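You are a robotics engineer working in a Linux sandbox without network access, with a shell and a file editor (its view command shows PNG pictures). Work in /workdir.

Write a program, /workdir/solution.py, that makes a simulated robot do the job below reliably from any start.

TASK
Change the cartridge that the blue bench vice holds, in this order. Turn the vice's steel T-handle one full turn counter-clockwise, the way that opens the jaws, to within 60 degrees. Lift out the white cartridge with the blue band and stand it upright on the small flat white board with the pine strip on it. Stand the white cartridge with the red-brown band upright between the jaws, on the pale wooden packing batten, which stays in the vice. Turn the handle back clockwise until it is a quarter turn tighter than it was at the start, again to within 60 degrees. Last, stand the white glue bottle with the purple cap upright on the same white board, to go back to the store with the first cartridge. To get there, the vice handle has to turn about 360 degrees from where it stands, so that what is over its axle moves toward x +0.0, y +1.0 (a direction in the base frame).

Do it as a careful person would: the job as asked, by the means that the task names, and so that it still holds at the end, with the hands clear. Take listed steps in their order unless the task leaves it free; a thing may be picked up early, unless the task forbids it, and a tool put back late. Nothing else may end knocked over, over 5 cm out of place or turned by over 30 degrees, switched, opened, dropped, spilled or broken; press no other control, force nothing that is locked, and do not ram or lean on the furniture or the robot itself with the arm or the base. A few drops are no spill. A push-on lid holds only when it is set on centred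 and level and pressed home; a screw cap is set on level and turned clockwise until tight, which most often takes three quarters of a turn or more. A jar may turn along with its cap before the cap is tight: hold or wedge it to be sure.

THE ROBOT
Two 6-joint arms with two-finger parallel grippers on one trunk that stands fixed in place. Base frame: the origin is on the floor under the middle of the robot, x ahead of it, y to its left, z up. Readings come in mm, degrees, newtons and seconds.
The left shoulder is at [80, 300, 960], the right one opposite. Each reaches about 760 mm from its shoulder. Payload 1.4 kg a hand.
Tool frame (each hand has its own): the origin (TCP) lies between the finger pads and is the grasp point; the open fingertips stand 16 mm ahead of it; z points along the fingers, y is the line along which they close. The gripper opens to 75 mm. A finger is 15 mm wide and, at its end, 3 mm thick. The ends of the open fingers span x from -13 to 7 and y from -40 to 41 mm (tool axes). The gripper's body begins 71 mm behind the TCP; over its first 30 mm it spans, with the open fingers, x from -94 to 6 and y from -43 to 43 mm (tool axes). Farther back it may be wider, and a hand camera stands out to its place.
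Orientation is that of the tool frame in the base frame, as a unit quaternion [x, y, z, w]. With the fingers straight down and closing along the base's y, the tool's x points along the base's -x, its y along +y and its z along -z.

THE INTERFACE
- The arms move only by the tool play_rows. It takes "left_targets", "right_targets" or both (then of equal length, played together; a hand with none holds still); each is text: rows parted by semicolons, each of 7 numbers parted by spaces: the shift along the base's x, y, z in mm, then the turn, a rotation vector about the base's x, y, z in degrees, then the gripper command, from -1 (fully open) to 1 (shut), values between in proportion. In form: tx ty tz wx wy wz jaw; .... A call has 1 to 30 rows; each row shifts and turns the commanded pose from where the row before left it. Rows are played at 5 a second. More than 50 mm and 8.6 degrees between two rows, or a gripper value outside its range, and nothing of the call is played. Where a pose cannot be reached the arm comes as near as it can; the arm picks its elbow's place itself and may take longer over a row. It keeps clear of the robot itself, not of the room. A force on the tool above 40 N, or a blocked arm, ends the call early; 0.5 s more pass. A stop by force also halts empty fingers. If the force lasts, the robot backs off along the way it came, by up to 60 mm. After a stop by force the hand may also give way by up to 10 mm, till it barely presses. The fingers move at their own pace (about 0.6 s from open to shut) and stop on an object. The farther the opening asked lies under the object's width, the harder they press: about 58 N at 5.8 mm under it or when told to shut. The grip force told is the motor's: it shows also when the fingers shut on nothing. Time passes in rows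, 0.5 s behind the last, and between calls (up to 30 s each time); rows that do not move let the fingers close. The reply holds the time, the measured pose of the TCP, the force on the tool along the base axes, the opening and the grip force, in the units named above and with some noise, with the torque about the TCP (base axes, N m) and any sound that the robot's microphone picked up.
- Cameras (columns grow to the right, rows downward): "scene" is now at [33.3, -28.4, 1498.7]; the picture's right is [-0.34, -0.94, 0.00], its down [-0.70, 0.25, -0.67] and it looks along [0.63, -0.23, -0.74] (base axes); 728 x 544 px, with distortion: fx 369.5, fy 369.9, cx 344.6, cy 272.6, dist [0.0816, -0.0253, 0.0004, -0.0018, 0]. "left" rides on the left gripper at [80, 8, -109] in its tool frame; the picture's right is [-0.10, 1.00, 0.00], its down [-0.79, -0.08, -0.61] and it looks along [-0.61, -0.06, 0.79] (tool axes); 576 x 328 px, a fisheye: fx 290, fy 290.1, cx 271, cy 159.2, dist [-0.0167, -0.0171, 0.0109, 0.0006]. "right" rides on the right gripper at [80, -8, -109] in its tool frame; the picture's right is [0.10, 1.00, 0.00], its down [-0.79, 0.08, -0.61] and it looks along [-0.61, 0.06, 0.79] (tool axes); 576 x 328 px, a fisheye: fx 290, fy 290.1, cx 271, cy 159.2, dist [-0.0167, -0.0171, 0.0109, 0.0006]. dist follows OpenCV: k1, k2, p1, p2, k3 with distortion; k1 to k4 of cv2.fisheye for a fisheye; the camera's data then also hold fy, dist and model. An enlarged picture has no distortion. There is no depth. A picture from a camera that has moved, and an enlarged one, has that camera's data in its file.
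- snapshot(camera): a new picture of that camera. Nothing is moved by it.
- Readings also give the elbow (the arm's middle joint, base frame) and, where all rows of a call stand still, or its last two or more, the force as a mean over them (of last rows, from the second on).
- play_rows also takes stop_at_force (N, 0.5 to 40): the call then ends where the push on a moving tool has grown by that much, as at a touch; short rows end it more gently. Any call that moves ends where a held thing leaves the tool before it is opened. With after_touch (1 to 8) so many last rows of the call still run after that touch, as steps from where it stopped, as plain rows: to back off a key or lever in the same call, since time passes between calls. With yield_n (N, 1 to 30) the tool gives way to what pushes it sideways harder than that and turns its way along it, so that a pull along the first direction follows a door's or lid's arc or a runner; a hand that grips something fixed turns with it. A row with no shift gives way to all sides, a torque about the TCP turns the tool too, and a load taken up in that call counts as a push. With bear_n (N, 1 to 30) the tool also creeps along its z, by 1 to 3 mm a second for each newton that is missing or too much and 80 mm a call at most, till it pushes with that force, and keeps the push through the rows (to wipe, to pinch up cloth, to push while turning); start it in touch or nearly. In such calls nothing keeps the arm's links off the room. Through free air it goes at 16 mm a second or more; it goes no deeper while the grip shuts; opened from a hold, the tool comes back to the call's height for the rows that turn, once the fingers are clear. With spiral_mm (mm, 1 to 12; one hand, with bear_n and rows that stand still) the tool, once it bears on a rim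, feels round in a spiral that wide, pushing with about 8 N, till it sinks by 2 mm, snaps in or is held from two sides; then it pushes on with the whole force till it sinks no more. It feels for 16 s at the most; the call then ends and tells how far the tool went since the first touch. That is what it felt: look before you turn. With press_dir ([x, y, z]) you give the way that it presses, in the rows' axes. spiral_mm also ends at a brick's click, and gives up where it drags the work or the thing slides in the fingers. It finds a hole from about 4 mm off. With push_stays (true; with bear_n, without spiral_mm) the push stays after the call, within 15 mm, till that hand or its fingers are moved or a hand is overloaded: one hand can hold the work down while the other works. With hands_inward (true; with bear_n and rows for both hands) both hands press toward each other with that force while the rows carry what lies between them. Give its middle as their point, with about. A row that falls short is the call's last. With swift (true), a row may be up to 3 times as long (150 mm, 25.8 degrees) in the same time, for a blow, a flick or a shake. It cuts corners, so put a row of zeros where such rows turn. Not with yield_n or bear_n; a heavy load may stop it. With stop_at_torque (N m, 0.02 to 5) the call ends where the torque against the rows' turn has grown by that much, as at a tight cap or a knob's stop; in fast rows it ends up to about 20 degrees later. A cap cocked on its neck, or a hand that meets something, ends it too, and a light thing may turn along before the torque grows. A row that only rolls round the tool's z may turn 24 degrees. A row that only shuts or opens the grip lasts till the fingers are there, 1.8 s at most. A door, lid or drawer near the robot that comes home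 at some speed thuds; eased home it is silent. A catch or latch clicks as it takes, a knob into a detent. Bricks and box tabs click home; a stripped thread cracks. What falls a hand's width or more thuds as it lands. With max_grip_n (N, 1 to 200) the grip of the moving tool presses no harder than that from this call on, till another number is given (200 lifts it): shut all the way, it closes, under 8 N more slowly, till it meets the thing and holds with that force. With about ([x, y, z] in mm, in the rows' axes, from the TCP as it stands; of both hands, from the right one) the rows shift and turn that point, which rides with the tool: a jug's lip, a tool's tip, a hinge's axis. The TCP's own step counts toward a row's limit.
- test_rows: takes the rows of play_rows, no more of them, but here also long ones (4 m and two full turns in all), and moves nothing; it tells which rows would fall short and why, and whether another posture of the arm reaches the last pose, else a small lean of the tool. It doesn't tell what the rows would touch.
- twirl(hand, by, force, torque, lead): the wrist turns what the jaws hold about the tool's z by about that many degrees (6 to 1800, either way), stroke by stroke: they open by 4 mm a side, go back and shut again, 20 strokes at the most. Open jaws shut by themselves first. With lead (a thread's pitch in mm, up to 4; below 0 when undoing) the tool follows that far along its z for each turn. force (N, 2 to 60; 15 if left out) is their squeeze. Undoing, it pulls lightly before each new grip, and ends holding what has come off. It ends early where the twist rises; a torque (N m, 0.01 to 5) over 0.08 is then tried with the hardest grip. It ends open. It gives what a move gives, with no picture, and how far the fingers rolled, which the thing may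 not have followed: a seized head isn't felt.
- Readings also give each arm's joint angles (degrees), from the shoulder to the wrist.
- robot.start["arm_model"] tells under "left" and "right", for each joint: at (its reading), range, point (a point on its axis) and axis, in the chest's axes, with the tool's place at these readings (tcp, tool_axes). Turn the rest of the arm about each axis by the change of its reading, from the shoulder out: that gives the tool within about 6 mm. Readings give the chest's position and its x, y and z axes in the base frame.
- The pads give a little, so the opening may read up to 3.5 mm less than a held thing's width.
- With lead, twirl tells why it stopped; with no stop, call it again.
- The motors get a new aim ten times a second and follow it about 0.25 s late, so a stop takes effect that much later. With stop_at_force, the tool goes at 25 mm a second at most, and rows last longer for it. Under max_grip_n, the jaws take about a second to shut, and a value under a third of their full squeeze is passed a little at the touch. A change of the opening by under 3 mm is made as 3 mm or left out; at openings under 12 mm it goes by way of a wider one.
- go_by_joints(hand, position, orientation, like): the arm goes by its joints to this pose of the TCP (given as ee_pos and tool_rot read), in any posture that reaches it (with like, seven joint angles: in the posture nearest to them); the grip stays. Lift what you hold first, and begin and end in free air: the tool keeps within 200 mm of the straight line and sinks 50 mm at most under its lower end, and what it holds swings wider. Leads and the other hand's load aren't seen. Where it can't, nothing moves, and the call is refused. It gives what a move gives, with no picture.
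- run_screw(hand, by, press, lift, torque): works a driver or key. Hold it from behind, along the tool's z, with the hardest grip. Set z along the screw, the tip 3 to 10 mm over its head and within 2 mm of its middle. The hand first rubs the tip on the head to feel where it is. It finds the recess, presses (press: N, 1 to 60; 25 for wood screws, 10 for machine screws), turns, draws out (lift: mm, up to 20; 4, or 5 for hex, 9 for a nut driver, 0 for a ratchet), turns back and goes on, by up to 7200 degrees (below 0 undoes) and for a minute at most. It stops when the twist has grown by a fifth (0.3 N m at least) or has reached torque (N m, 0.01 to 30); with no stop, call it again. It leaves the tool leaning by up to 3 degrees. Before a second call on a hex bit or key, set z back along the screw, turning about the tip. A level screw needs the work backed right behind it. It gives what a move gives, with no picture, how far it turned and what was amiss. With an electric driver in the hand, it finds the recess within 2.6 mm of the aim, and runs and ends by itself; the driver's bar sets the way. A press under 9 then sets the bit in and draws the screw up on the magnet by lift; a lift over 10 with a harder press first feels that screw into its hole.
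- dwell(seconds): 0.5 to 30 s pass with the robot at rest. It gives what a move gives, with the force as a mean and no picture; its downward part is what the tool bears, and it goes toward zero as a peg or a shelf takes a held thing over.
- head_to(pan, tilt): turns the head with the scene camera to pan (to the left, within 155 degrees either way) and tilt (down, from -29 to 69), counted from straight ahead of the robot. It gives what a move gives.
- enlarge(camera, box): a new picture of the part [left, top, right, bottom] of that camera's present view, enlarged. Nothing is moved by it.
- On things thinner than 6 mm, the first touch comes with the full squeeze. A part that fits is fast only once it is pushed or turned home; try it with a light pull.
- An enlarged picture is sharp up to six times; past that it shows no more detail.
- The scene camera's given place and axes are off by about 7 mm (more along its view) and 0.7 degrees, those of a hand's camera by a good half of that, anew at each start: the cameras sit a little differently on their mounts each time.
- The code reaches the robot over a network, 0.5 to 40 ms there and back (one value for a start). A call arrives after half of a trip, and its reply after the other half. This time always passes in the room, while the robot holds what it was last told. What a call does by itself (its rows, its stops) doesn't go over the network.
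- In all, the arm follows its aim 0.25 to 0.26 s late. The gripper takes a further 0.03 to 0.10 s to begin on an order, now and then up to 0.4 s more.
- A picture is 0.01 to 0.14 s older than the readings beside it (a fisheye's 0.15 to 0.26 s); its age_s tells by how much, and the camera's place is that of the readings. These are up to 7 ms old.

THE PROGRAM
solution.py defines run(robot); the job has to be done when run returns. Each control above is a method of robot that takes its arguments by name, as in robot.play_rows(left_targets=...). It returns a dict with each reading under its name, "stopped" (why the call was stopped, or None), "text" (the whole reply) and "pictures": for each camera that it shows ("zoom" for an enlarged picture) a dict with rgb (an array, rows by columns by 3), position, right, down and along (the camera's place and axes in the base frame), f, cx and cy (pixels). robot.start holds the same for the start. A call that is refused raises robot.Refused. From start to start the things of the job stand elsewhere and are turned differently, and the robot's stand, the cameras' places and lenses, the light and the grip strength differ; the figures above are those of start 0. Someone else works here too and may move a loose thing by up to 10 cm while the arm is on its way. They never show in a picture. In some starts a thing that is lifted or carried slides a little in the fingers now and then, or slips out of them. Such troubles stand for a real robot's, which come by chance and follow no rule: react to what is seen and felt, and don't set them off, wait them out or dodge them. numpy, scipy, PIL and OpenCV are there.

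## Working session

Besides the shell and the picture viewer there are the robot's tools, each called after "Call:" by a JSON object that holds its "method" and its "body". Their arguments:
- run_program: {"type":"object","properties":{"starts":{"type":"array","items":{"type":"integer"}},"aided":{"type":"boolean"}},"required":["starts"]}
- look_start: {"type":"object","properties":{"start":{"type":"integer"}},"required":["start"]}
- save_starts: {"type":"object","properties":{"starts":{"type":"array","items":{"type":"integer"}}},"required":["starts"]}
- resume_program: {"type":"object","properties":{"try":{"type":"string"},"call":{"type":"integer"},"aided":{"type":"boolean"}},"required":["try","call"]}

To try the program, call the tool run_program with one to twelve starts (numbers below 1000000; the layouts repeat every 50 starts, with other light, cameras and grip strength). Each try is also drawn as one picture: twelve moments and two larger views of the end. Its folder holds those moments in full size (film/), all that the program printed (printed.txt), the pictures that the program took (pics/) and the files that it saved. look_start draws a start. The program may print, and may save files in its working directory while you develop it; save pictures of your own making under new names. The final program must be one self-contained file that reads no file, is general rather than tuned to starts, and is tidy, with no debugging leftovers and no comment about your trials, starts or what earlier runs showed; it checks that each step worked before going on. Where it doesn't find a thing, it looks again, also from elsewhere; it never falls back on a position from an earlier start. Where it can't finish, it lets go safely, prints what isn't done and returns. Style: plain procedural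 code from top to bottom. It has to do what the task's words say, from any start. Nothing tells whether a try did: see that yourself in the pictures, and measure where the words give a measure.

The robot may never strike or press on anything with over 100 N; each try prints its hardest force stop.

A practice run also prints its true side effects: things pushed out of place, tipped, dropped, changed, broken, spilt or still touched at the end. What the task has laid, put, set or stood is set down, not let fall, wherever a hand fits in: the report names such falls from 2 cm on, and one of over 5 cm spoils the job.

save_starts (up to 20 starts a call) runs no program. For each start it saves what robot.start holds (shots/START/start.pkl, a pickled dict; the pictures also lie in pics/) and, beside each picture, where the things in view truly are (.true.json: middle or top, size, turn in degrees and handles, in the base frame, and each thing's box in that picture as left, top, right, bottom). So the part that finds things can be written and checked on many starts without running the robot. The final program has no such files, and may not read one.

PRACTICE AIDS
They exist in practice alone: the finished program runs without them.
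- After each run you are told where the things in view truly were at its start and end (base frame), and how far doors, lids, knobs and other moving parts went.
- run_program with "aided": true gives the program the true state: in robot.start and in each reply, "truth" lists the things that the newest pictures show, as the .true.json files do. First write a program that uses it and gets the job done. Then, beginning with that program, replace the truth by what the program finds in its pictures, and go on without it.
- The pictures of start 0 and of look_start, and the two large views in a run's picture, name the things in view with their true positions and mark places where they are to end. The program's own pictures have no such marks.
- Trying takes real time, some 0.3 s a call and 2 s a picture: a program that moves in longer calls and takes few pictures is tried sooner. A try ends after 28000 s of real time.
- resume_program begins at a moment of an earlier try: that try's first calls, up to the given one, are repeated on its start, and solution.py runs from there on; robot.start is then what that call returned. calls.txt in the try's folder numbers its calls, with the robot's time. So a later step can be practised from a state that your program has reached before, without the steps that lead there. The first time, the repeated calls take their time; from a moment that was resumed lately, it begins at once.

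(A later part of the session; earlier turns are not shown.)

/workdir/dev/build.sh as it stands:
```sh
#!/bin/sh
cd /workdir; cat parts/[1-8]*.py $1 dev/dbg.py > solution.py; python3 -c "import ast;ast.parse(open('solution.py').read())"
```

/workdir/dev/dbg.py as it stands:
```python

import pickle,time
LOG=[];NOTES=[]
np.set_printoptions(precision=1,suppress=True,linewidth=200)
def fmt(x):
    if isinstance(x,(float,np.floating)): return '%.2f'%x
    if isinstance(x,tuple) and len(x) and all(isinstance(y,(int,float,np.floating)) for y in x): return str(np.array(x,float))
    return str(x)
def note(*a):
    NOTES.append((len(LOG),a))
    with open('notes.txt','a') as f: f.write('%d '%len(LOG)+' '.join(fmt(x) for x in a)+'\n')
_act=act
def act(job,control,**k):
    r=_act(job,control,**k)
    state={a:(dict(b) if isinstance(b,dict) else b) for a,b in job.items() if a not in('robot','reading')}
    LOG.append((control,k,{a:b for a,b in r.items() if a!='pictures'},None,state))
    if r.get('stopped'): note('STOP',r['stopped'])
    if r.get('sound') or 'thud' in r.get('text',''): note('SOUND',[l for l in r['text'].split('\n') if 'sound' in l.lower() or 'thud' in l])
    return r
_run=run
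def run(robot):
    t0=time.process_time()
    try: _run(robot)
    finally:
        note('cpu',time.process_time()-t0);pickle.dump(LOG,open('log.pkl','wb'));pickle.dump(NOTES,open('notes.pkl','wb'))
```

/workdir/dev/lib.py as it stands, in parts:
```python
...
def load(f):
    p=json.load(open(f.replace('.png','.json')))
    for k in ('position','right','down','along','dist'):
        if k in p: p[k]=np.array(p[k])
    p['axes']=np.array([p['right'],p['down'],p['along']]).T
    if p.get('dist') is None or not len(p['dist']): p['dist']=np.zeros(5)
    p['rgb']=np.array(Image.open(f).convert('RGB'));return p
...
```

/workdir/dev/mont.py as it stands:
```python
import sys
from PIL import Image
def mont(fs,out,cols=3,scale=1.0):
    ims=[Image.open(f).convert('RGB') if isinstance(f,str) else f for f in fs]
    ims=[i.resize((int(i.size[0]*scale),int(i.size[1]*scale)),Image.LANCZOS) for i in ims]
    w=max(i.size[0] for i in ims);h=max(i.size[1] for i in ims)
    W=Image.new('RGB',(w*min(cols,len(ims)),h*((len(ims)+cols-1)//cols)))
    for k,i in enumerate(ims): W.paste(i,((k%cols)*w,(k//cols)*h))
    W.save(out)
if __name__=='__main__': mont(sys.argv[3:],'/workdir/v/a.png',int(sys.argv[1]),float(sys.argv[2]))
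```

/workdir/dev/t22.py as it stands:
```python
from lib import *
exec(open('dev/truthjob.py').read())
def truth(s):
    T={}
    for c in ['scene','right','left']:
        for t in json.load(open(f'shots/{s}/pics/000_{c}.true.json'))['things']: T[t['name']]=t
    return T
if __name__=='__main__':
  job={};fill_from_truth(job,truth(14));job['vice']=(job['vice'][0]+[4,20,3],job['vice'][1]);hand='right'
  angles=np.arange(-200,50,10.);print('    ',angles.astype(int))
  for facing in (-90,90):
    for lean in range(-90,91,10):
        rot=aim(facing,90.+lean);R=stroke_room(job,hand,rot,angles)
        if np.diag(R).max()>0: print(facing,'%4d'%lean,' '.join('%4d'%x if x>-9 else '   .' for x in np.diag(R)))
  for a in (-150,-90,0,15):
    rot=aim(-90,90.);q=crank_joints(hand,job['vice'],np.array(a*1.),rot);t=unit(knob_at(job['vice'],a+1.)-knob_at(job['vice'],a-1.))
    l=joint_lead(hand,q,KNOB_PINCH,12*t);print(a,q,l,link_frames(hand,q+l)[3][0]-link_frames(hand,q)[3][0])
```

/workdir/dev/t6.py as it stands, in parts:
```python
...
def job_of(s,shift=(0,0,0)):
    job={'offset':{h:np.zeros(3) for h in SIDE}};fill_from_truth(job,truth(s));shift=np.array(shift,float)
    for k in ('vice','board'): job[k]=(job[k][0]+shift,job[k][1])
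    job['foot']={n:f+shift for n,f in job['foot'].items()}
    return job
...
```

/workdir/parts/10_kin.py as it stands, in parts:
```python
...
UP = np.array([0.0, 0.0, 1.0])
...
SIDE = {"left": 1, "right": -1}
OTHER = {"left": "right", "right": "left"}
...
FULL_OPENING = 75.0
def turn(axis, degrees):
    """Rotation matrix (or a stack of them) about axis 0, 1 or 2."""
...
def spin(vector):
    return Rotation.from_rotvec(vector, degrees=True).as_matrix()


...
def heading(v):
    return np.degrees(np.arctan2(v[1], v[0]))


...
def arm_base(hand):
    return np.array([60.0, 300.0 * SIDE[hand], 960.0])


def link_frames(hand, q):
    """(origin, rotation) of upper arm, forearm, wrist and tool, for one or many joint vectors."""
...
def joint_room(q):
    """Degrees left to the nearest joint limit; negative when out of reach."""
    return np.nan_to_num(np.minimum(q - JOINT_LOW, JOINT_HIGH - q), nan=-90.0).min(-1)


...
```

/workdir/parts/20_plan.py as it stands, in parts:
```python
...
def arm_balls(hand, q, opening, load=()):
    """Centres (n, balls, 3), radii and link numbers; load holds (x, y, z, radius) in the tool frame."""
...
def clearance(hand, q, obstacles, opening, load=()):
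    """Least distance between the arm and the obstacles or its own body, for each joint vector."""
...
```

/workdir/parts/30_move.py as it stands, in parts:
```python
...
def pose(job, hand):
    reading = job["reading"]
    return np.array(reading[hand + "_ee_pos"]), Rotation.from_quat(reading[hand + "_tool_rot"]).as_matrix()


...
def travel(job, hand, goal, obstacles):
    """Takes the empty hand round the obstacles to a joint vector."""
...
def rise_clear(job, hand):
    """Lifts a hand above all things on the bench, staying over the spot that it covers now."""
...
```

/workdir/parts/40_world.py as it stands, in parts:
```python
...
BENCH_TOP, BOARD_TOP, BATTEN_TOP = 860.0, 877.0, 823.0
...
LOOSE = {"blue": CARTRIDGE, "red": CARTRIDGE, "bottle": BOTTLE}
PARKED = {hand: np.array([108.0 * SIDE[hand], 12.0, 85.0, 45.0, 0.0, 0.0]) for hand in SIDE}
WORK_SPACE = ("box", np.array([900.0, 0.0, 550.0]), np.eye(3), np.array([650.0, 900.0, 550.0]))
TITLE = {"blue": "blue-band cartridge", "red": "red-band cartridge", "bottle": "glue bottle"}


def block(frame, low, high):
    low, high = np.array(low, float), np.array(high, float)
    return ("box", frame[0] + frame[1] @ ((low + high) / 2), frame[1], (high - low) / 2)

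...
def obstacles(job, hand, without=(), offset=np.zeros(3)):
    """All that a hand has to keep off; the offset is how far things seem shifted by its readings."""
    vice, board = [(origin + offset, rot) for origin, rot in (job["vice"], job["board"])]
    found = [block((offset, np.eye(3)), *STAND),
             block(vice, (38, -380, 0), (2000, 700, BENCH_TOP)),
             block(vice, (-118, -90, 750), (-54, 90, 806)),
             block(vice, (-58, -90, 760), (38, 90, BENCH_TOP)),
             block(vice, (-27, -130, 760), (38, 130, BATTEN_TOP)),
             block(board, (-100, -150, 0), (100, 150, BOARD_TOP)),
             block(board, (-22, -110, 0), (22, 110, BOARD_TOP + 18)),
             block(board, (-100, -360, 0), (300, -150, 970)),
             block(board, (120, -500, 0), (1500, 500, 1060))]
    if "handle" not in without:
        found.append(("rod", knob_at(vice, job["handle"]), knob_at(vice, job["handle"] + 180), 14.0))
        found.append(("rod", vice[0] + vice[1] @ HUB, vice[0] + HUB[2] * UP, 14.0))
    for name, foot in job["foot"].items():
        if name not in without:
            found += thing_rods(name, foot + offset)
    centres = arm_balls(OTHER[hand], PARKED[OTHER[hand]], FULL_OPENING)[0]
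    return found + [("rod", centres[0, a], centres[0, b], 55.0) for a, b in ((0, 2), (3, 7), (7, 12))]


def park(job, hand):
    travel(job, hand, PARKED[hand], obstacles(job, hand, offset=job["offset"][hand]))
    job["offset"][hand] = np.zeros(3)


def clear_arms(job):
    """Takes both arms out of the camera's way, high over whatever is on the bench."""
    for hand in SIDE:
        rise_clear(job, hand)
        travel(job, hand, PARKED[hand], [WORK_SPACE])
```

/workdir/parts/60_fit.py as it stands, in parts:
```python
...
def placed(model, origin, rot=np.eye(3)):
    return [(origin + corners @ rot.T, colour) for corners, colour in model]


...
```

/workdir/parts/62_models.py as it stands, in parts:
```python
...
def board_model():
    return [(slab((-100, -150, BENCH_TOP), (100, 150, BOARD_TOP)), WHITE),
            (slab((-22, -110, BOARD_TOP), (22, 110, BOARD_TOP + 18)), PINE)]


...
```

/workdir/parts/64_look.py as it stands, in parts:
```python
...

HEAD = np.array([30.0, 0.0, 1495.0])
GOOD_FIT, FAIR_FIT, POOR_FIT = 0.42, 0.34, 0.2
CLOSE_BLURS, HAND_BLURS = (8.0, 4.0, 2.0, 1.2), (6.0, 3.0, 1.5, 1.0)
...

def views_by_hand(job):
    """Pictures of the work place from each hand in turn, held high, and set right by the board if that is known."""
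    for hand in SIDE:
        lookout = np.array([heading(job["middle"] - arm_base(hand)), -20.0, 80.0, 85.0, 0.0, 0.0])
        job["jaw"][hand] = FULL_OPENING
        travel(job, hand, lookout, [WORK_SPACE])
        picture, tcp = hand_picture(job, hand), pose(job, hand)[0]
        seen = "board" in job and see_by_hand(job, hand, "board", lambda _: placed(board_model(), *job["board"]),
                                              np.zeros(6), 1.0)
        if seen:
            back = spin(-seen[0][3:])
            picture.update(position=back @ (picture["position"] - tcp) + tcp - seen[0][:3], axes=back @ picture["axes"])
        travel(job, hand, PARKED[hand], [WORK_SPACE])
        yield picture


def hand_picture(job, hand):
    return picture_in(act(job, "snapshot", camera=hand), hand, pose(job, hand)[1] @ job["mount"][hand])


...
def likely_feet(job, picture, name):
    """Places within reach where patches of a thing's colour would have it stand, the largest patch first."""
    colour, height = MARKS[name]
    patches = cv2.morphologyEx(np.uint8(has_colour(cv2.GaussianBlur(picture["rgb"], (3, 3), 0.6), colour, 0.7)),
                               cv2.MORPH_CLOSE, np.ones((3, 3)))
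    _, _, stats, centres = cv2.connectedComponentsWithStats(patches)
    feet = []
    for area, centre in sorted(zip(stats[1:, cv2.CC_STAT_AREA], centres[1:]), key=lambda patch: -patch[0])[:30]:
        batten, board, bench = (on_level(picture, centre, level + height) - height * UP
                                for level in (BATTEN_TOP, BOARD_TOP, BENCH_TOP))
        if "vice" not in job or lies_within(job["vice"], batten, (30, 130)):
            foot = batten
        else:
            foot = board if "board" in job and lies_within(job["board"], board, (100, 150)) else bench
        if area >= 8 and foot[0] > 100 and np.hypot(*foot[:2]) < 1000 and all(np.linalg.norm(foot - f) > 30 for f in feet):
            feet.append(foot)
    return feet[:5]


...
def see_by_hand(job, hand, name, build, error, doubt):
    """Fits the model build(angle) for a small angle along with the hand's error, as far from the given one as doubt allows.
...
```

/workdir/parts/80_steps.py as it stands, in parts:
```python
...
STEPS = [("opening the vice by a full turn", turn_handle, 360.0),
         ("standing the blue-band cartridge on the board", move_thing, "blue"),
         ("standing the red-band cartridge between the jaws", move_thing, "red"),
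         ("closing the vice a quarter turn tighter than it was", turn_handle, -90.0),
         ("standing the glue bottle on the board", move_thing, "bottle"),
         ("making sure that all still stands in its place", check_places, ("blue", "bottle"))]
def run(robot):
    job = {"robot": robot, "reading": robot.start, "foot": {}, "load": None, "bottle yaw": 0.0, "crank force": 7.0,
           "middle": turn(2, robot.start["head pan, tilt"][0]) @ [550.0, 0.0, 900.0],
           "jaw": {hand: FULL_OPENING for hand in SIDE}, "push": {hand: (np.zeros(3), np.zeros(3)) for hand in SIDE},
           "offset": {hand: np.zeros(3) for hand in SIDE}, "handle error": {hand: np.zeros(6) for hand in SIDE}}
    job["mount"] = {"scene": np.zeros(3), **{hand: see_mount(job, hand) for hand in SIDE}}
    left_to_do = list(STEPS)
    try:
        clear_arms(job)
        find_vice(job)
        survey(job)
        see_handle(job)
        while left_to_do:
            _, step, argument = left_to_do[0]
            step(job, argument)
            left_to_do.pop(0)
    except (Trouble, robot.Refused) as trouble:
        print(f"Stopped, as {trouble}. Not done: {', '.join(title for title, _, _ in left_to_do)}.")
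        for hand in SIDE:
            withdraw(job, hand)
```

```bash
cd /workdir; grep -n "PARKED\|WORK_SPACE\|HEAD\b" parts/*.py | cut -c1-170; python3 - <<'EOF'
def sub(f,a,b):
    s=open(f).read();assert s.count(a)==1,(f,a,s.count(a));open(f,'w').write(s.replace(a,b))
W='parts/40_world.py';L='parts/64_look.py';S='parts/80_steps.py'
sub(W,'''PARKED = {hand: np.array([108.0 * SIDE[hand], 12.0, 85.0, 45.0, 0.0, 0.0]) for hand in SIDE}
WORK_SPACE = ("box", np.array([900.0, 0.0, 550.0]), np.eye(3), np.array([650.0, 900.0, 550.0]))
''','')
sub(W,'''"bottle": "glue bottle"}
''','''"bottle": "glue bottle"}
HEAD = np.array([30.0, 0.0, 1495.0])
# All round the robot's stand, up to the top of the tallest thing: an arm keeps out of it unless it knows what is there.
WORK_SPACE = [("box", np.array([x, y, 560.0]), np.eye(3), np.array([1000.0, 1000.0, 560.0]))
              for x, y in ((1250.0, 0.0), (0.0, 1490.0), (0.0, -1490.0))]
''')
sub(W,'PARKED[OTHER[hand]]','job["parked"][OTHER[hand]]')
sub(W,'''def park(job, hand):
    travel(job, hand, PARKED[hand], obst''','''def parking_pose(hand, middle):
    """The joint vector in which an arm waits high up and hides least of the work place round a middle from the head."""
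    poses = np.array([[SIDE[hand] * yaw, *bends, 0, 0] for yaw in (108, 138, 78, 48, 18)
                      for bends in ((8, 68, 30), (30, 45, 25), (46, 32, -25))], float)
    spots = [turn(2, pan) @ middle * [reach, reach, 0] + height * UP
             for pan in range(-30, 31, 5) for reach in (1.0, 1.3) for height in (BENCH_TOP, 1040)]
    hidden = sum(clearance(hand, poses, [("rod", HEAD, spot, 0.0)], FULL_OPENING) < 0 for spot in spots)
    return poses[np.argmin(hidden + len(spots) * (clearance(hand, poses, WORK_SPACE, FULL_OPENING) < 10))]


def park(job, hand):
    travel(job, hand, job["parked"][hand], obst''')
sub(W,'''        rise_clear(job, hand)
        travel(job, hand, PARKED[hand], [WORK_SPACE])''','''        rise_clear(job, hand)
        travel(job, hand, job["parked"][hand], WORK_SPACE)''')
sub(L,'''HEAD = np.array([30.0, 0.0, 1495.0])
''','')
s=open(L).read();a=s.index('def views_by_hand');b=s.index('def hand_picture')
s=s[:a]+'''def view_from(job, hand, lookout):
    """A picture from a hand held high; its place is set right by the board, if that is known and shows in it."""
    job["jaw"][hand] = FULL_OPENING
    travel(job, hand, lookout, WORK_SPACE)
    picture, tcp = hand_picture(job, hand), pose(job, hand)[0]
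    seen = "board" in job and see_by_hand(job, hand, "board", lambda _: placed(board_model(), *job["board"]), np.zeros(6), 1.0)
    if seen:
        back = spin(-seen[0][3:])
        picture.update(position=back @ (picture["position"] - tcp) + tcp - seen[0][:3], axes=back @ picture["axes"])
    travel(job, hand, job["parked"][hand], WORK_SPACE)
    return picture


def views_by_hand(job):
    """Pictures of the work place from each hand in turn: first straight at it, then from farther round to either side."""
    for pan in (0.0, 35.0, -35.0):
        for hand in SIDE:
            lookout = np.array([heading(job["middle"] - arm_base(hand)) + pan, -22.0, 76.0, 85.0, 0.0, 0.0])
            if joint_room(lookout) > 5 and clearance(hand, lookout, WORK_SPACE, FULL_OPENING)[0] > 15:
                yield view_from(job, hand, lookout)


'''+s[b:]
open(L,'w').write(s)
sub(L,'foot[0] > 100 and np.hypot(*foot[:2]) < 1000','300 < np.hypot(*foot[:2]) < 1000')
sub(S,'''    left_to_do = list(STEPS)
''','''    job["parked"] = {hand: parking_pose(hand, job["middle"]) for hand in SIDE}
    left_to_do = list(STEPS)
''')
sub('dev/t6.py',"shift=np.array(shift,float)","shift=np.array(shift,float);job['middle']=turn(2,pickle.load(open(f'/workdir/shots/{s}/start.pkl','rb'))['head pan, tilt'][0])@[550,0,900.];job['parked']={h:parking_pose(h,job['middle']) for h in SIDE}")
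EOF
cat > dev/t9.py <<'EOF'
from lib import *
for b in ((8, 68, 30), (30, 45, 25), (46, 32, -25)):
  for y in (108,138,78,48,18):
    q=np.array([y,*b,0,0.]);c,r,_=arm_balls('left',q,75);print(q,link_frames('left',q)[3][0],'clear',clearance('left',q,WORK_SPACE,75),clearance('left',q,[],75))
for pan in range(-100,101,8):
    m=turn(2,pan)@[550,0,900.];print(pan,[parking_pose(h,m)[:2] for h in SIDE],[[int(clearance(h,np.array([heading(m-arm_base(h))+p,-22,76,85,0,0]),WORK_SPACE,75)[0]) for p in (0,35,-35)] for h in SIDE])
EOF
python3 dev/t9.py
```

```text
parts/40_world.py:17:PARKED = {hand: np.array([108.0 * SIDE[hand], 12.0, 85.0, 45.0, 0.0, 0.0]) for hand in SIDE}
parts/40_world.py:18:WORK_SPACE = ("box", np.array([900.0, 0.0, 550.0]), np.eye(3), np.array([650.0, 900.0, 550.0]))
parts/40_world.py:67:    centres = arm_balls(OTHER[hand], PARKED[OTHER[hand]], FULL_OPENING)[0]
parts/40_world.py:72:    travel(job, hand, PARKED[hand], obstacles(job, hand, offset=job["offset"][hand]))
parts/40_world.py:80:        travel(job, hand, PARKED[hand], [WORK_SPACE])
parts/64_look.py:7:HEAD = np.array([30.0, 0.0, 1495.0])
parts/64_look.py:24:    ray = point - HEAD
parts/64_look.py:40:        travel(job, hand, lookout, [WORK_SPACE])
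parts/64_look.py:47:        travel(job, hand, PARKED[hand], [WORK_SPACE])
parts/64_look.py:58:    half = min(half_width / np.linalg.norm(point - HEAD) * lens["f"], 300) * np.array([1, 0.75])
[108.   8.  68.  30.   0.   0.] [ -94.1  774.4 1230.4] clear [36.] [177.8]
[138.   8.  68.  30.   0.   0.] [-310.7  633.8 1230.4] clear [36.] [177.8]
[78.  8. 68. 30.  0.  0.] [ 163.7  787.9 1230.4] clear [36.] [177.8]
[48.  8. 68. 30.  0.  0.] [ 393.8  670.7 1230.4] clear [36.] [177.8]
[18.  8. 68. 30.  0.  0.] [ 534.4  454.1 1230.4] clear [36.] [177.8]
[108.  30.  45.  25.   0.   0.] [-126.1  872.7 1224.9] clear [16.6] [162.9]
[138.  30.  45.  25.   0.   0.] [-387.5  702.9 1224.9] clear [16.6] [162.9]
[78. 30. 45. 25.  0.  0.] [ 185.2  889.  1224.9] clear [16.6] [162.9]
[48. 30. 45. 25.  0.  0.] [ 462.9  747.5 1224.9] clear [16.6] [162.9]
[18. 30. 45. 25.  0.  0.] [ 632.7  486.1 1224.9] clear [16.6] [162.9]
[108.  46.  32. -25.   0.   0.] [-142.6  923.4 1362.5] clear [-31.6] [142.4]
[138.  46.  32. -25.   0.   0.] [-427.1  738.6 1362.5] clear [-0.2] [142.4]
[ 78.  46.  32. -25.   0.   0.] [ 196.3  941.1 1362.5] clear [-31.6] [142.4]
[ 48.  46.  32. -25.   0.   0.] [ 498.6  787.1 1362.5] clear [-13.7] [142.4]
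[ 18.  46.  32. -25.   0.   0.] [ 683.4  502.6 1362.5] clear [-31.6] [142.4]
-100 [array([108.,   8.]), array([-18.,  30.])] [[16, 56, 50], [54, 54, 67]]
-92 [array([108.,   8.]), array([-78.,  30.])] [[4, 67, 32], [54, 54, 59]]
-84 [array([108.,   8.]), array([-108.,   30.])] [[0, 62, 16], [54, 54, 54]]
-76 [array([108.,   8.]), array([-108.,   30.])] [[1, 57, 4], [54, 54, 54]]
-68 [array([108.,   8.]), array([-138.,   30.])] [[10, 54, 0], [54, 54, 54]]
-60 [array([108.,   8.]), array([-138.,   30.])] [[24, 54, 1], [54, 54, 54]]
-52 [array([108.,   8.]), array([-138.,   30.])] [[42, 54, 10], [54, 54, 54]]
-44 [array([108.,   8.]), array([-108.,    8.])] [[62, 54, 11], [54, 54, 54]]
-36 [array([108.,   8.]), array([-108.,    8.])] [[67, 54, 1], [54, 54, 54]]
-28 [array([108.,   8.]), array([-108.,    8.])] [[59, 54, 0], [54, 54, 54]]
-20 [array([108.,   8.]), array([-108.,    8.])] [[55, 54, 5], [54, 56, 54]]
-12 [array([108.,   8.]), array([-108.,    8.])] [[54, 54, 20], [54, 64, 54]]
-4 [array([108.,   8.]), array([-108.,    8.])] [[54, 54, 40], [54, 65, 54]]
4 [array([108.,   8.]), array([-108.,    8.])] [[54, 54, 65], [54, 40, 54]]
12 [array([108.,   8.]), array([-108.,    8.])] [[54, 54, 64], [54, 20, 54]]
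20 [array([108.,   8.]), array([-108.,    8.])] [[54, 54, 56], [55, 5, 54]]
28 [array([108.,   8.]), array([-108.,    8.])] [[54, 54, 54], [59, 0, 54]]
36 [array([108.,   8.]), array([-108.,    8.])] [[54, 54, 54], [67, 1, 54]]
44 [array([108.,   8.]), array([-108.,    8.])] [[54, 54, 54], [62, 11, 54]]
52 [array([138.,  30.]), array([-108.,    8.])] [[54, 54, 54], [42, 10, 54]]
60 [array([138.,  30.]), array([-108.,    8.])] [[54, 54, 54], [24, 1, 54]]
68 [array([138.,  30.]), array([-108.,    8.])] [[54, 54, 54], [10, 0, 54]]
76 [array([108.,  30.]), array([-108.,    8.])] [[54, 54, 54], [1, 4, 57]]
84 [array([108.,  30.]), array([-108.,    8.])] [[54, 54, 54], [0, 16, 62]]
92 [array([78., 30.]), array([-108.,    8.])] [[54, 59, 54], [4, 32, 67]]
100 [array([18., 30.]), array([-108.,    8.])] [[54, 67, 54], [16, 50, 56]]
```

```bash
cd /workdir; sed -i 's/((8, 68, 30), (30, 45, 25), (46, 32, -25))/((10, 52, 58), (30, 35, 42), (41, 28, 15))/' parts/40_world.py dev/t9.py; python3 dev/t9.py | cut -c1-100; (python3 dev/t6.py "range(20)" "[(0,0)]" > /tmp/a.txt & python3 dev/t6.py "range(20,40)" "[(0,0)]" > /tmp/b.txt; wait); cat /tmp/a.txt /tmp/b.txt | grep -c "FAIL\|NOROUTE"; grep "^38" /tmp/b.txt; sh dev/build.sh
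```

```text
[108.  10.  52.  58.   0.   0.] [ -76.   718.6 1229.7] clear [69.8] [151.]
[138.  10.  52.  58.   0.   0.] [-267.1  594.5 1229.7] clear [69.8] [151.]
[78. 10. 52. 58.  0.  0.] [ 151.5  730.5 1229.7] clear [69.8] [151.]
[48. 10. 52. 58.  0.  0.] [ 354.5  627.1 1229.7] clear [69.8] [151.]
[18. 10. 52. 58.  0.  0.] [ 478.6  436.  1229.7] clear [69.8] [151.]
[108.  30.  35.  42.   0.   0.] [-114.8  837.9 1234.2] clear [27.3] [162.9]
[138.  30.  35.  42.   0.   0.] [-360.3  678.5 1234.2] clear [42.2] [162.9]
[78. 30. 35. 42.  0.  0.] [ 177.6  853.3 1234.2] clear [25.1] [162.9]
[48. 30. 35. 42.  0.  0.] [ 438.5  720.3 1234.2] clear [42.2] [162.9]
[18. 30. 35. 42.  0.  0.] [ 597.9  474.8 1234.2] clear [27.3] [162.9]
[108.  41.  28.  15.   0.   0.] [-139.   912.5 1284.4] clear [-15.3] [149.6]
[138.  41.  28.  15.   0.   0.] [-418.6  730.9 1284.4] clear [17.3] [149.6]
[78. 41. 28. 15.  0.  0.] [ 193.9  929.9 1284.4] clear [-15.7] [149.6]
[48. 41. 28. 15.  0.  0.] [ 490.9  778.6 1284.4] clear [5.8] [149.6]
[18. 41. 28. 15.  0.  0.] [ 672.5  499.  1284.4] clear [-15.3] [149.6]
-100 [array([108.,  10.]), array([-18.,  30.])] [[16, 56, 50], [54, 54, 67]]
-92 [array([108.,  10.]), array([-78.,  30.])] [[4, 67, 32], [54, 54, 59]]
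-84 [array([108.,  10.]), array([-108.,   10.])] [[0, 62, 16], [54, 54, 54]]
-76 [array([108.,  10.]), array([-108.,   30.])] [[1, 57, 4], [54, 54, 54]]
-68 [array([108.,  10.]), array([-138.,   41.])] [[10, 54, 0], [54, 54, 54]]
-60 [array([108.,  10.]), array([-138.,   41.])] [[24, 54, 1], [54, 54, 54]]
-52 [array([108.,  10.]), array([-138.,   30.])] [[42, 54, 10], [54, 54, 54]]
-44 [array([108.,  10.]), array([-108.,   10.])] [[62, 54, 11], [54, 54, 54]]
-36 [array([108.,  10.]), array([-108.,   10.])] [[67, 54, 1], [54, 54, 54]]
-28 [array([108.,  10.]), array([-108.,   10.])] [[59, 54, 0], [54, 54, 54]]
-20 [array([108.,  10.]), array([-108.,   10.])] [[55, 54, 5], [54, 56, 54]]
-12 [array([108.,  10.]), array([-108.,   10.])] [[54, 54, 20], [54, 64, 54]]
-4 [array([108.,  10.]), array([-108.,   10.])] [[54, 54, 40], [54, 65, 54]]
4 [array([108.,  10.]), array([-108.,   10.])] [[54, 54, 65], [54, 40, 54]]
12 [array([108.,  10.]), array([-108.,   10.])] [[54, 54, 64], [54, 20, 54]]
20 [array([108.,  10.]), array([-108.,   10.])] [[54, 54, 56], [55, 5, 54]]
28 [array([108.,  10.]), array([-108.,   10.])] [[54, 54, 54], [59, 0, 54]]
36 [array([108.,  10.]), array([-108.,   10.])] [[54, 54, 54], [67, 1, 54]]
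44 [array([108.,  10.]), array([-108.,   10.])] [[54, 54, 54], [62, 11, 54]]
52 [array([138.,  30.]), array([-108.,   10.])] [[54, 54, 54], [42, 10, 54]]
60 [array([138.,  41.]), array([-108.,   10.])] [[54, 54, 54], [24, 1, 54]]
68 [array([138.,  41.]), array([-108.,   10.])] [[54, 54, 54], [10, 0, 54]]
76 [array([108.,  30.]), array([-108.,   10.])] [[54, 54, 54], [1, 4, 57]]
84 [array([108.,  10.]), array([-108.,   10.])] [[54, 54, 54], [0, 16, 62]]
92 [array([78., 30.]), array([-108.,   10.])] [[54, 59, 54], [4, 32, 67]]
100 [array([18., 30.]), array([-108.,   10.])] [[54, 67, 54], [16, 50, 56]]
0
38 v[460. 461.] yaw 90 b[209. 119.]  | blue  51 l p24 y  23,  43 s(-1, -55) n1 | red  44 l p32 y  69,  22 s(0, 12) n2 | bottle  42 l p34 y  96,  16 s(-1, 55) n2 13.5
```

Call:
{"method": "run_program", "body": {"starts": [38,88,138,83]}}

```text
start 38: the program ran to its end; ended at 484 s after 261 calls; force stops 0; side effects: none; picture: runs/030_start38/film.png
truly, at the start (base frame, mm): vice handle middle [460.0, 301.0, 777.0], turned to 720.0 degrees (shut 0.0, open 4900.0); silicone cartridge middle [440.0, 462.0, 940.0], turned 90.0 degrees; cleated board middle [341.0, 670.0, 868.0], turned -180.0 degrees; adhesive cartridge middle [17.0, 584.0, 977.0], turned -60.0 degrees; pale batten middle [460.0, 461.0, 808.0], turned 90.0 degrees; glue bottle middle [110.0, 621.0, 947.0], turned -95.0 degrees; vice jaw middle [460.0, 422.0, 813.0], slid to 6.0 (shut -2.0, open 55.0); pine cleat middle [341.0, 670.0, 886.0], turned -180.0 degrees
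truly, at the end (base frame, mm): vice handle middle [460.0, 302.0, 777.0], turned to 805.5 degrees (shut 0.0, open 4900.0); silicone cartridge middle [397.0, 608.0, 994.0], turned 107.0 degrees; cleated board middle [341.0, 670.0, 868.0], turned -180.0 degrees; adhesive cartridge middle [449.0, 462.0, 940.0], turned -120.0 degrees; pale batten middle [460.0, 462.0, 808.0], turned 90.0 degrees; glue bottle middle [278.0, 609.0, 964.0], turned -163.0 degrees
truly, parts that move: vice handle turns from 0 (shut) to 4900 (open) degrees: 720 at the start, 350.9 to 805.5 on the way, 805.5 at the end; vice jaw slides from -2 (shut) to 55 (open) mm: 6 at the start, 1.9 to 6.9 on the way, 6.9 at the end; right cleat screw slides from -1 (shut) to 27 (open) mm: 26 at the start, 26 to 26 on the way, 26 at the end; back right carcass screw slides from -1 (shut) to 23 (open) mm: 0 at the start, 0 to 0 on the way, 0 at the end; front right carcass screw slides from -1 (shut) to 23 (open) mm: 0 at the start, 0 to 0 on the way, 0 at the end; left cleat screw slides from -1 (shut) to 27 (open) mm: 26 at the start, 26 to 26 on the way, 26 at the end

start 88: the program ran to its end; ended at 494 s after 267 calls; force stops 0; side effects: none; picture: runs/030_start88/film.png
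truly, at the start (base frame, mm): vice handle middle [460.0, 301.0, 777.0], turned to 720.0 degrees (shut 0.0, open 4900.0); silicone cartridge middle [440.0, 462.0, 940.0], turned 90.0 degrees; cleated board middle [341.0, 670.0, 868.0], turned -180.0 degrees; adhesive cartridge middle [17.0, 584.0, 977.0], turned -60.0 degrees; pale batten middle [460.0, 461.0, 808.0], turned 90.0 degrees; glue bottle middle [110.0, 621.0, 947.0], turned -95.0 degrees; vice jaw middle [460.0, 422.0, 813.0], slid to 6.0 (shut -2.0, open 55.0); pine cleat middle [341.0, 670.0, 886.0], turned -180.0 degrees
truly, at the end (base frame, mm): vice handle middle [460.0, 302.0, 777.0], turned to 802.0 degrees (shut 0.0, open 4900.0); silicone cartridge middle [347.0, 609.0, 994.0], turned 123.0 degrees; cleated board middle [341.0, 670.0, 868.0], turned 180.0 degrees; adhesive cartridge middle [448.0, 462.0, 940.0], turned -120.0 degrees; pale batten middle [460.0, 462.0, 808.0], turned 90.0 degrees; glue bottle middle [238.0, 601.0, 964.0], turned -156.0 degrees
truly, parts that move: vice handle turns from 0 (shut) to 4900 (open) degrees: 720 at the start, 363 to 802 on the way, 802 at the end; vice jaw slides from -2 (shut) to 55 (open) mm: 6 at the start, 2 to 6.9 on the way, 6.9 at the end; right cleat screw slides from -1 (shut) to 27 (open) mm: 26 at the start, 26 to 26 on the way, 26 at the end; back right carcass screw slides from -1 (shut) to 23 (open) mm: 0 at the start, 0 to 0 on the way, 0 at the end; front right carcass screw slides from -1 (shut) to 23 (open) mm: 0 at the start, 0 to 0 on the way, 0 at the end; left cleat screw slides from -1 (shut) to 27 (open) mm: 26 at the start, 26 to 26 on the way, 26 at the end; cordless driver chuck turns from 0 (shut) to 360 (open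) degrees: 0 at the start, 0 to 0 on the way, 0 at the end

start 138: the program ran to its end; ended at 302 s after 187 calls; force stops 0; side effects: none; picture: runs/030_start138/film.png
truly, at the start (base frame, mm): vice handle middle [460.0, 301.0, 777.0], turned to 720.0 degrees (shut 0.0, open 4900.0); silicone cartridge middle [440.0, 462.0, 940.0], turned 90.0 degrees; cleated board middle [341.0, 670.0, 868.0], turned -180.0 degrees; adhesive cartridge middle [17.0, 584.0, 977.0], turned -60.0 degrees; pale batten middle [460.0, 461.0, 808.0], turned 90.0 degrees; glue bottle middle [110.0, 621.0, 947.0], turned -95.0 degrees; vice jaw middle [460.0, 422.0, 813.0], slid to 6.0 (shut -2.0, open 55.0); pine cleat middle [341.0, 670.0, 886.0], turned -180.0 degrees
truly, at the end (base frame, mm): vice handle middle [460.0, 297.0, 777.0], turned to 354.4 degrees (shut 0.0, open 4900.0); silicone cartridge middle [343.0, 608.0, 995.0], turned 121.0 degrees; cleated board middle [341.0, 670.0, 868.0], turned -180.0 degrees; adhesive cartridge middle [17.0, 584.0, 977.0], turned -60.0 degrees; pale batten middle [460.0, 461.0, 808.0], turned 90.0 degrees; glue bottle middle [110.0, 621.0, 947.0], turned -95.0 degrees
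truly, parts that move: vice handle turns from 0 (shut) to 4900 (open) degrees: 720 at the start, 354.4 to 720 on the way, 354.4 at the end; vice jaw slides from -2 (shut) to 55 (open) mm: 6 at the start, 1.9 to 6 on the way, 1.9 at the end; right cleat screw slides from -1 (shut) to 27 (open) mm: 26 at the start, 26 to 26 on the way, 26 at the end; back right carcass screw slides from -1 (shut) to 23 (open) mm: 0 at the start, 0 to 0 on the way, 0 at the end; front right carcass screw slides from -1 (shut) to 23 (open) mm: 0 at the start, 0 to 0 on the way, 0 at the end; left cleat screw slides from -1 (shut) to 27 (open) mm: 26 at the start, 26 to 26 on the way, 26 at the end
Stopped, as the red-band cartridge isn't seen standing anywhere. Not done: standing the red-band cartridge between the jaws, closing the vice a quarter turn tighter than it was, standing the glue bottle on the board, making sure that all still stands in its place.

start 83: the program ran to its end; ended at 456 s after 262 calls; force stops 0; side effects: none; picture: runs/030_start83/film.png
truly, at the start (base frame, mm): vice handle middle [201.0, -560.0, 777.0], turned to 721.7 degrees (shut 0.0, open 4900.0); silicone cartridge middle [362.0, -540.0, 940.0], turned 0.0 degrees; cleated board middle [570.0, -445.0, 868.0], turned 90.0 degrees; adhesive cartridge middle [454.0, -180.0, 977.0], turned -101.0 degrees; pale batten middle [361.0, -560.0, 808.0], turned 0.0 degrees; glue bottle middle [544.0, -222.0, 947.0], turned 89.0 degrees; vice jaw middle [322.0, -560.0, 813.0], slid to 6.0 (shut -2.0, open 55.0); pine cleat middle [570.0, -445.0, 886.0], turned 90.0 degrees; worktop end piece middle [620.0, -695.0, 914.0], turned 0.0 degrees
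truly, at the end (base frame, mm): vice handle middle [202.0, -560.0, 777.0], turned to 808.9 degrees (shut 0.0, open 4900.0); silicone cartridge middle [503.0, -443.0, 994.0], turned 18.0 degrees; cleated board middle [570.0, -445.0, 868.0], turned 90.0 degrees; adhesive cartridge middle [362.0, -535.0, 940.0], turned -120.0 degrees; pale batten middle [362.0, -560.0, 808.0], turned 0.0 degrees; glue bottle middle [499.0, -312.0, 964.0], turned 85.0 degrees
truly, parts that move: vice handle turns from 0 (shut) to 4900 (open) degrees: 721.7 at the start, 342.1 to 808.9 on the way, 808.9 at the end; vice jaw slides from -2 (shut) to 55 (open) mm: 6 at the start, 1.8 to 7 on the way, 7 at the end; left cleat screw slides from -1 (shut) to 27 (open) mm: 26 at the start, 26 to 26 on the way, 26 at the end; front right carcass screw slides from -1 (shut) to 23 (open) mm: 0 at the start, 0 to 0 on the way, 0 at the end; back right carcass screw slides from -1 (shut) to 23 (open) mm: 0 at the start, 0 to 0 on the way, 0 at the end
```

```bash
cd /workdir; grep -v "crank\|lower\|off " runs/030_start138/notes.txt | cut -c1-150 | head -90; ls runs/030_start138/pics | grep png | tr '\n' ' '
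```

```text
9 stands blue [415.3 445.9 823. ] [11.5 11.  12.3] 0.61 True
11 vice [444.8 454.9   2.6  90.6] 0.65
15 board [329.1 663.5  90.3] [326.3 656.4  90.4] 0.70
17 stands blue [426.8 456.9 823. ] [-2.3 -2.7 -0.3] 0.66 True
21 stands red [ 13.7 555.3 860. ] [0. 0. 0.] 0.00 False
27 stands red [ -3.3 566.2 860. ] [0. 0. 0.] 0.00 False
31 stands bottle [ 95.9 607.9 860. ] [ 6.9 -0.1 85.6] 0.57 True
33 jaw 0.00 0.00 0.59
33 handle 0.00 [-2.9  1.1 -0.  -0.5] 0.59
33 stroke left 0 -0.48 89.52 -0.48
37 hand left vice [12.3  5.6 -3.2 -1.1 -0.4  1.3 -0.8] 0.60 False
43   pinched 17.80 [-2.6 41.4 78.3 60.2 -1.  -4.7]
52 stroke left 0 -90.95 89.05 89.05
55 hand left vice [14.   4.9 -1.2 -0.9 -0.1  1.9 -1.4] 0.56 False
58   pinched 18.40 [-2.2 72.  39.9 68.1 -1.2 -4.8]
70 stroke left -8 -91.43 -1.43 268.57
73 hand left vice [13.   4.6 -3.3 -0.8 -0.7  0.8 -3.4] 0.54 False
77   pinched 17.50 [-3.1 59.7 64.9 46.3  0.3 -4.4]
89 jaw 365.30 371.23 0.59
89 handle 365.30 [ -2.8   1.   -0.3 365.2] 0.57
91 board [326.3 656.4  90.4] [326.  656.4  90.4] 0.71
93 stands blue [424.5 454.3 823. ] [-0.1  0.  -2.5] 0.67 True
97 stands red [ 10.8 554.9 860. ] [  0.9  16.9 -44.4] 0.54 False
103 stands red [ -3.3 566.2 860. ] [0. 0. 0.] 0.00 False
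105 stands bottle [102.8 607.8 860. ] [-0.4 -0.  86.1] 0.57 True
105 blue {'merit': np.float64(50.60964146086079), 'hand': 'left', 'pitch': 24.0, 'yaw': np.float64(22.945742229940294), 'slope': 24, 'spot': (-1, 0)}
107 hand left blue [21.5  8.6  3.1 -0.8 -1.5 -0.2  0.3] 0.57 True
111 board [326.  656.4  90.4] [326.2 656.2  90.5] 0.71
113 stands blue [424.4 454.3 823. ] [ 0.1 -0.1 -1.8] 0.67 True
117 stands red [ 12.2 555.4 860. ] [ -0.5  16.6 -37.6] 0.49 False
123 stands red [ -3.4 566.4 860. ] [0. 0. 0.] 0.00 False
125 stands bottle [102.4 607.8 860. ] [ 0.1  0.2 86.8] 0.56 True
125 blue {'merit': np.float64(50.62945932604088), 'hand': 'left', 'pitch': 24.0, 'yaw': np.float64(22.92638663165387), 'slope': 24, 'spot': (-1, 0)}
127 hand left blue [21.8  9.5  3.  -1.1 -1.1 -0.4 -0.5] 0.57 True
130 hand left blue [18.8 10.6  3.9 -1.4 -1.6 -0.5 -0.6] 0.59 True
132   gripped 45.40 [ 24.1  -6.7 133.4 -13.5  -1.8  -1.4] 22.93 86.81
134    lifted [3.4 0.7 5.9]
134  carry blue [326.7 594.2 877. ] 54.38 23 1
137 slide blue [ 0.4 -0.7 -0.   0.6  0.8] 0.51
137 hover blue left (array([151.8,   6.2,  56.2]), array([[-0.4, -0. ,  0.9],
       [-0. ,  1. , -0. ],
       [-0.9, -0. , -0.4]])) [346.5 591.9 927.2]
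139 held left blue [18.8 10.6  3.9] [18.3 16.4 10.6  1.7 -1.7] 0.57
141 board [326.2 656.2  90.5] [325.6 656.7  90.6] 0.68
146    lifted [ 2.   3.1 -2.9]
155 board [326.2 656.2  90.5] [326.2 656.5  90.5] 0.68
157 stands blue [325.4 593.3 877. ] [ 4.4  2.7 -1. ] 0.62 True
161 stands red [ 14.8 555.6 860. ] [0. 0. 0.] 0.00 False
167 stands red [ -3.1 566.2 860. ] [0. 0. 0.] 0.00 False
169 stands bottle [102.6 607.9 860. ] [-0.  -0.2 86.5] 0.57 True
171 board [326.2 656.5  90.5] [326.1 656.3  90.4] 0.69
173 stands blue [329.8 595.9 877. ] [-0.3 -0.1  6. ] 0.63 True
177 stands red [ 14.7 555.7 860. ] [0. 0. 0.] 0.00 False
183 stands red [ -3.  565.8 860. ] [0. 0. 0.] 0.00 False
185 stands bottle [102.5 607.7 860. ] [-0.1  0.4 86. ] 0.56 True
187 cpu 66.11
000_left.png 000_right.png 000_scene.png 010_scene.png 012_zoom.png 014_zoom.png 017_scene.png 020_zoom.png 022_zoom.png 024_scene.png 026_zoom.png 028_scene.png 030_scene.png 032_zoom.png 034_scene.png 036_zoom.png 039_zoom.png 044_left.png 066_left.png 088_left.png 108_zoom.png 110_zoom.png 112_zoom.png 114_scene.png 116_zoom.png 118_scene.png 120_scene.png 122_zoom.png 124_zoom.png 127_left.png 131_zoom.png 134_zoom.png 136_scene.png 138_zoom.png 140_scene.png 142_scene.png 144_zoom.png 146_zoom.png 149_left.png 152_left.png 160_left.png 162_zoom.png 164_zoom.png 180_zoom.png 182_zoom.png 184_scene.png 186_zoom.png 188_scene.png 190_scene.png 192_zoom.png 194_zoom.png 196_zoom.png 198_zoom.png 200_scene.png 202_zoom.png 204_scene.png 206_scene.png 208_zoom.png 210_zoom.png 
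```

```bash
cd /workdir; for s in 38 88; do echo == $s; grep "stands [rb]\|held\|hand left [rb]" runs/030_start$s/notes.txt | cut -c1-130; done
```

```text
== 38
9 stands blue [430.7 460.9 823. ] [17.6  9.7  1.9] 0.65 True
17 stands blue [448.3 470.5 823. ] [ 2.7  2.4 -0.1] 0.70 True
21 stands red [ 20.3 577.5 860. ] [ -2.2  20.4 -11.8] 0.72 True
25 stands bottle [113.6 631.5 860. ] [ 0.   5.4 86.3] 0.57 True
83 stands blue [451.  472.9 823. ] [0.2 0.1 2.3] 0.69 True
85 stands red [ 18.  597.9 860. ] [ 0.1  0.1 -5.5] 0.75 True
87 stands bottle [113.6 636.9 860. ] [-0.2 -0.2 87.4] 0.57 True
90 hand left blue [-7.6 -9.7  4.8 -1.9 -1.8 -1.3 -2.7] 0.61 True
95 hand left blue [-9.9 -8.6  4.9 -2.  -2.  -1.2 -1.4] 0.61 True
103 held left blue [-9.9 -8.6  4.9] [-4.8 -8.6  7.5  0.2 -0.8] 0.46
116 stands blue [403.6 622.1 877. ] [5.5 3.  4.3] 0.58 True
118 stands red [ 18.1 598.1 860. ] [-0.  -0.1 -5.4] 0.74 True
120 stands bottle [113.4 636.8 860. ] [ 0.1  0.1 87.4] 0.57 True
124 stands blue [409.1 625.1 877. ] [0.4 0.5 5.6] 0.58 True
126 stands red [ 18.1 598.  860. ] [-0.  -0.1 -5.1] 0.75 True
128 stands bottle [113.5 636.8 860. ] [ 0.1 -0.1 87.3] 0.58 True
132 hand left red [ 2.  -5.7 10.   0.1 -0.7  0.6  2.4] 0.57 True
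135 hand left red [ 2.2 -6.7  9.3  0.8 -1.4  0.8 -2.4] 0.56 True
143 held left red [ 2.2 -6.7  9.3] [ -4.2 -10.6   4.7   0.5  -0.1] 0.71
160 stands blue [409.5 625.5 877. ] [0.2 0.1 5.8] 0.58 True
162 stands red [455.  470.4 823. ] [6.6 1.9 8. ] 0.63 True
164 stands bottle [113.6 636.8 860. ] [-0.  -0.  87.6] 0.58 True
226 stands blue [409.7 625.7 877. ] [-0.4 -0.3  6.9] 0.58 True
228 stands red [461.5 472.3 823. ] [-0.7  0.9  4.9] 0.66 True
230 stands bottle [113.6 636.8 860. ] [-0.1  0.  86.2] 0.58 True
232 hand left bottle [-1.  -1.9  8.7  0.7 -3.1 -0.8 -3.4] 0.48 True
234 hand left bottle [-2.6  2.2  9.6  2.1 -3.4 -0.2 10. ] 0.46 True
242 held left bottle [-2.6  2.2  9.6] [-2.6  2.2  9.6  0.   0. ] 0.00
257 stands blue [409.4 625.4 877. ] [-1.1 -0.4  7.7] 0.60 True
259 stands red [460.8 473.2 823. ] [-0.4 -0.   6.8] 0.65 True
261 stands bottle [290.2 617.5 877. ] [-4.7  6.7 21.1] 0.58 True
== 88
9 stands blue [451.2 456.4 823. ] [12.7  7.  11.4] 0.51 True
17 stands blue [463.9 463.5 823. ] [-9.8 -9.6  6.3] 0.53 True
21 stands red [ 30.4 560.2 860. ] [ 1.2 26.2 -5.1] 0.61 True
25 stands bottle [123.5 613.7 860. ] [ 3.9  9.3 86.6] 0.52 True
86 stands blue [454.1 453.9 823. ] [-0.6 -0.1 10.9] 0.55 True
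88 stands red [ 31.6 586.3 860. ] [ 0.3  0.  -8.4] 0.64 True
90 stands bottle [127.3 623.  860. ] [-0.4  0.1 83.3] 0.53 True
94 hand left blue [-10.5   6.5   3.7  -1.5  -2.    1.1   1. ] 0.60 True
96 hand left blue [-11.4   8.8   4.3  -1.5  -2.2   1.2  -1. ] 0.63 True
106 held left blue [-11.4   8.8   4.3] [-11.4   8.8   4.3   0.    0. ] 0.00
119 stands blue [359.5 605.4 877. ] [3.3 0.4 3.7] 0.54 True
121 stands red [ 31.9 586.3 860. ] [ 0.  -0.1  8.7] 0.69 True
123 stands bottle [126.9 623.1 860. ] [ 0.  -0.2 82.1] 0.54 True
127 stands blue [362.8 605.8 877. ] [ 0.2 -0.5  2.9] 0.53 True
129 stands red [ 32.  586.2 860. ] [0.1 0.  8.2] 0.68 True
131 stands bottle [126.9 622.8 860. ] [ 0.   0.3 82.1] 0.54 True
133 hand left red [-12.1   3.1  10.3  -0.2   0.3  -0.7  -4.7] 0.56 True
138 hand left red [-14.6   2.1  10.3   0.5   0.   -0.2   7.4] 0.56 True
147 held left red [-14.6   2.1  10.3] [-11.5   1.8   6.6  -0.3   0.1] 0.66
169 stands blue [363.  605.3 877. ] [-0.3 -0.3  4. ] 0.53 True
171 stands red [462.1 453.7 823. ] [-0.4 -3.1  9.3] 0.53 True
173 stands bottle [126.9 623.1 860. ] [-0.2 -0.3 82.9] 0.55 True
233 stands blue [362.7 605.1 877. ] [0.3 0.5 4. ] 0.52 True
235 stands red [461.7 450.6 823. ] [ 0.1  3.5 13.3] 0.51 True
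237 stands bottle [126.8 622.9 860. ] [ 0.1  0.7 82.7] 0.55 True
240 hand left bottle [-11.5   9.    9.2  -0.6  -2.7   1.   -0.7] 0.48 True
242 hand left bottle [-13.7   7.7  10.2  -0.7  -2.5   1.2  -1.1] 0.43 True
250 held left bottle [-13.7   7.7  10.2] [-13.7   7.7  10.2   0.    0. ] 0.00
263 stands blue [363.  605.5 877. ] [-0.2 -0.1  7.8] 0.53 True
265 stands red [461.8 454.1 823. ] [-0.4 -0.1  2.9] 0.50 True
267 stands bottle [253.4 600.3 877. ] [ 1.7 -1.1 27.4] 0.58 True
```

```bash
cd /workdir; P=runs/030_start138/pics; python3 dev/mont.py 3 0.75 $P/024_scene.png $P/026_zoom.png $P/032_zoom.png $P/036_zoom.png $P/116_zoom.png runs/030_start38/pics/026_zoom.png
```

```text
Traceback (most recent call last):
  File "/workdir/dev/mont.py", line 10, in <module>
    if __name__=='__main__': mont(sys.argv[3:],'/workdir/v/a.png',int(sys.argv[1]),float(sys.argv[2]))
                             ~~~~^^^^^^^^^^^^^^^^^^^^^^^^^^^^^^^^^^^^^^^^^^^^^^^^^^^^^^^^^^^^^^^^^^^^^
  File "/workdir/dev/mont.py", line 4, in mont
    ims=[Image.open(f).convert('RGB') if isinstance(f,str) else f for f in fs]
         ~~~~~~~~~~^^^
FileNotFoundError: [Errno 2] No such file or directory: 'runs/030_start38/pics/026_zoom.png'
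```

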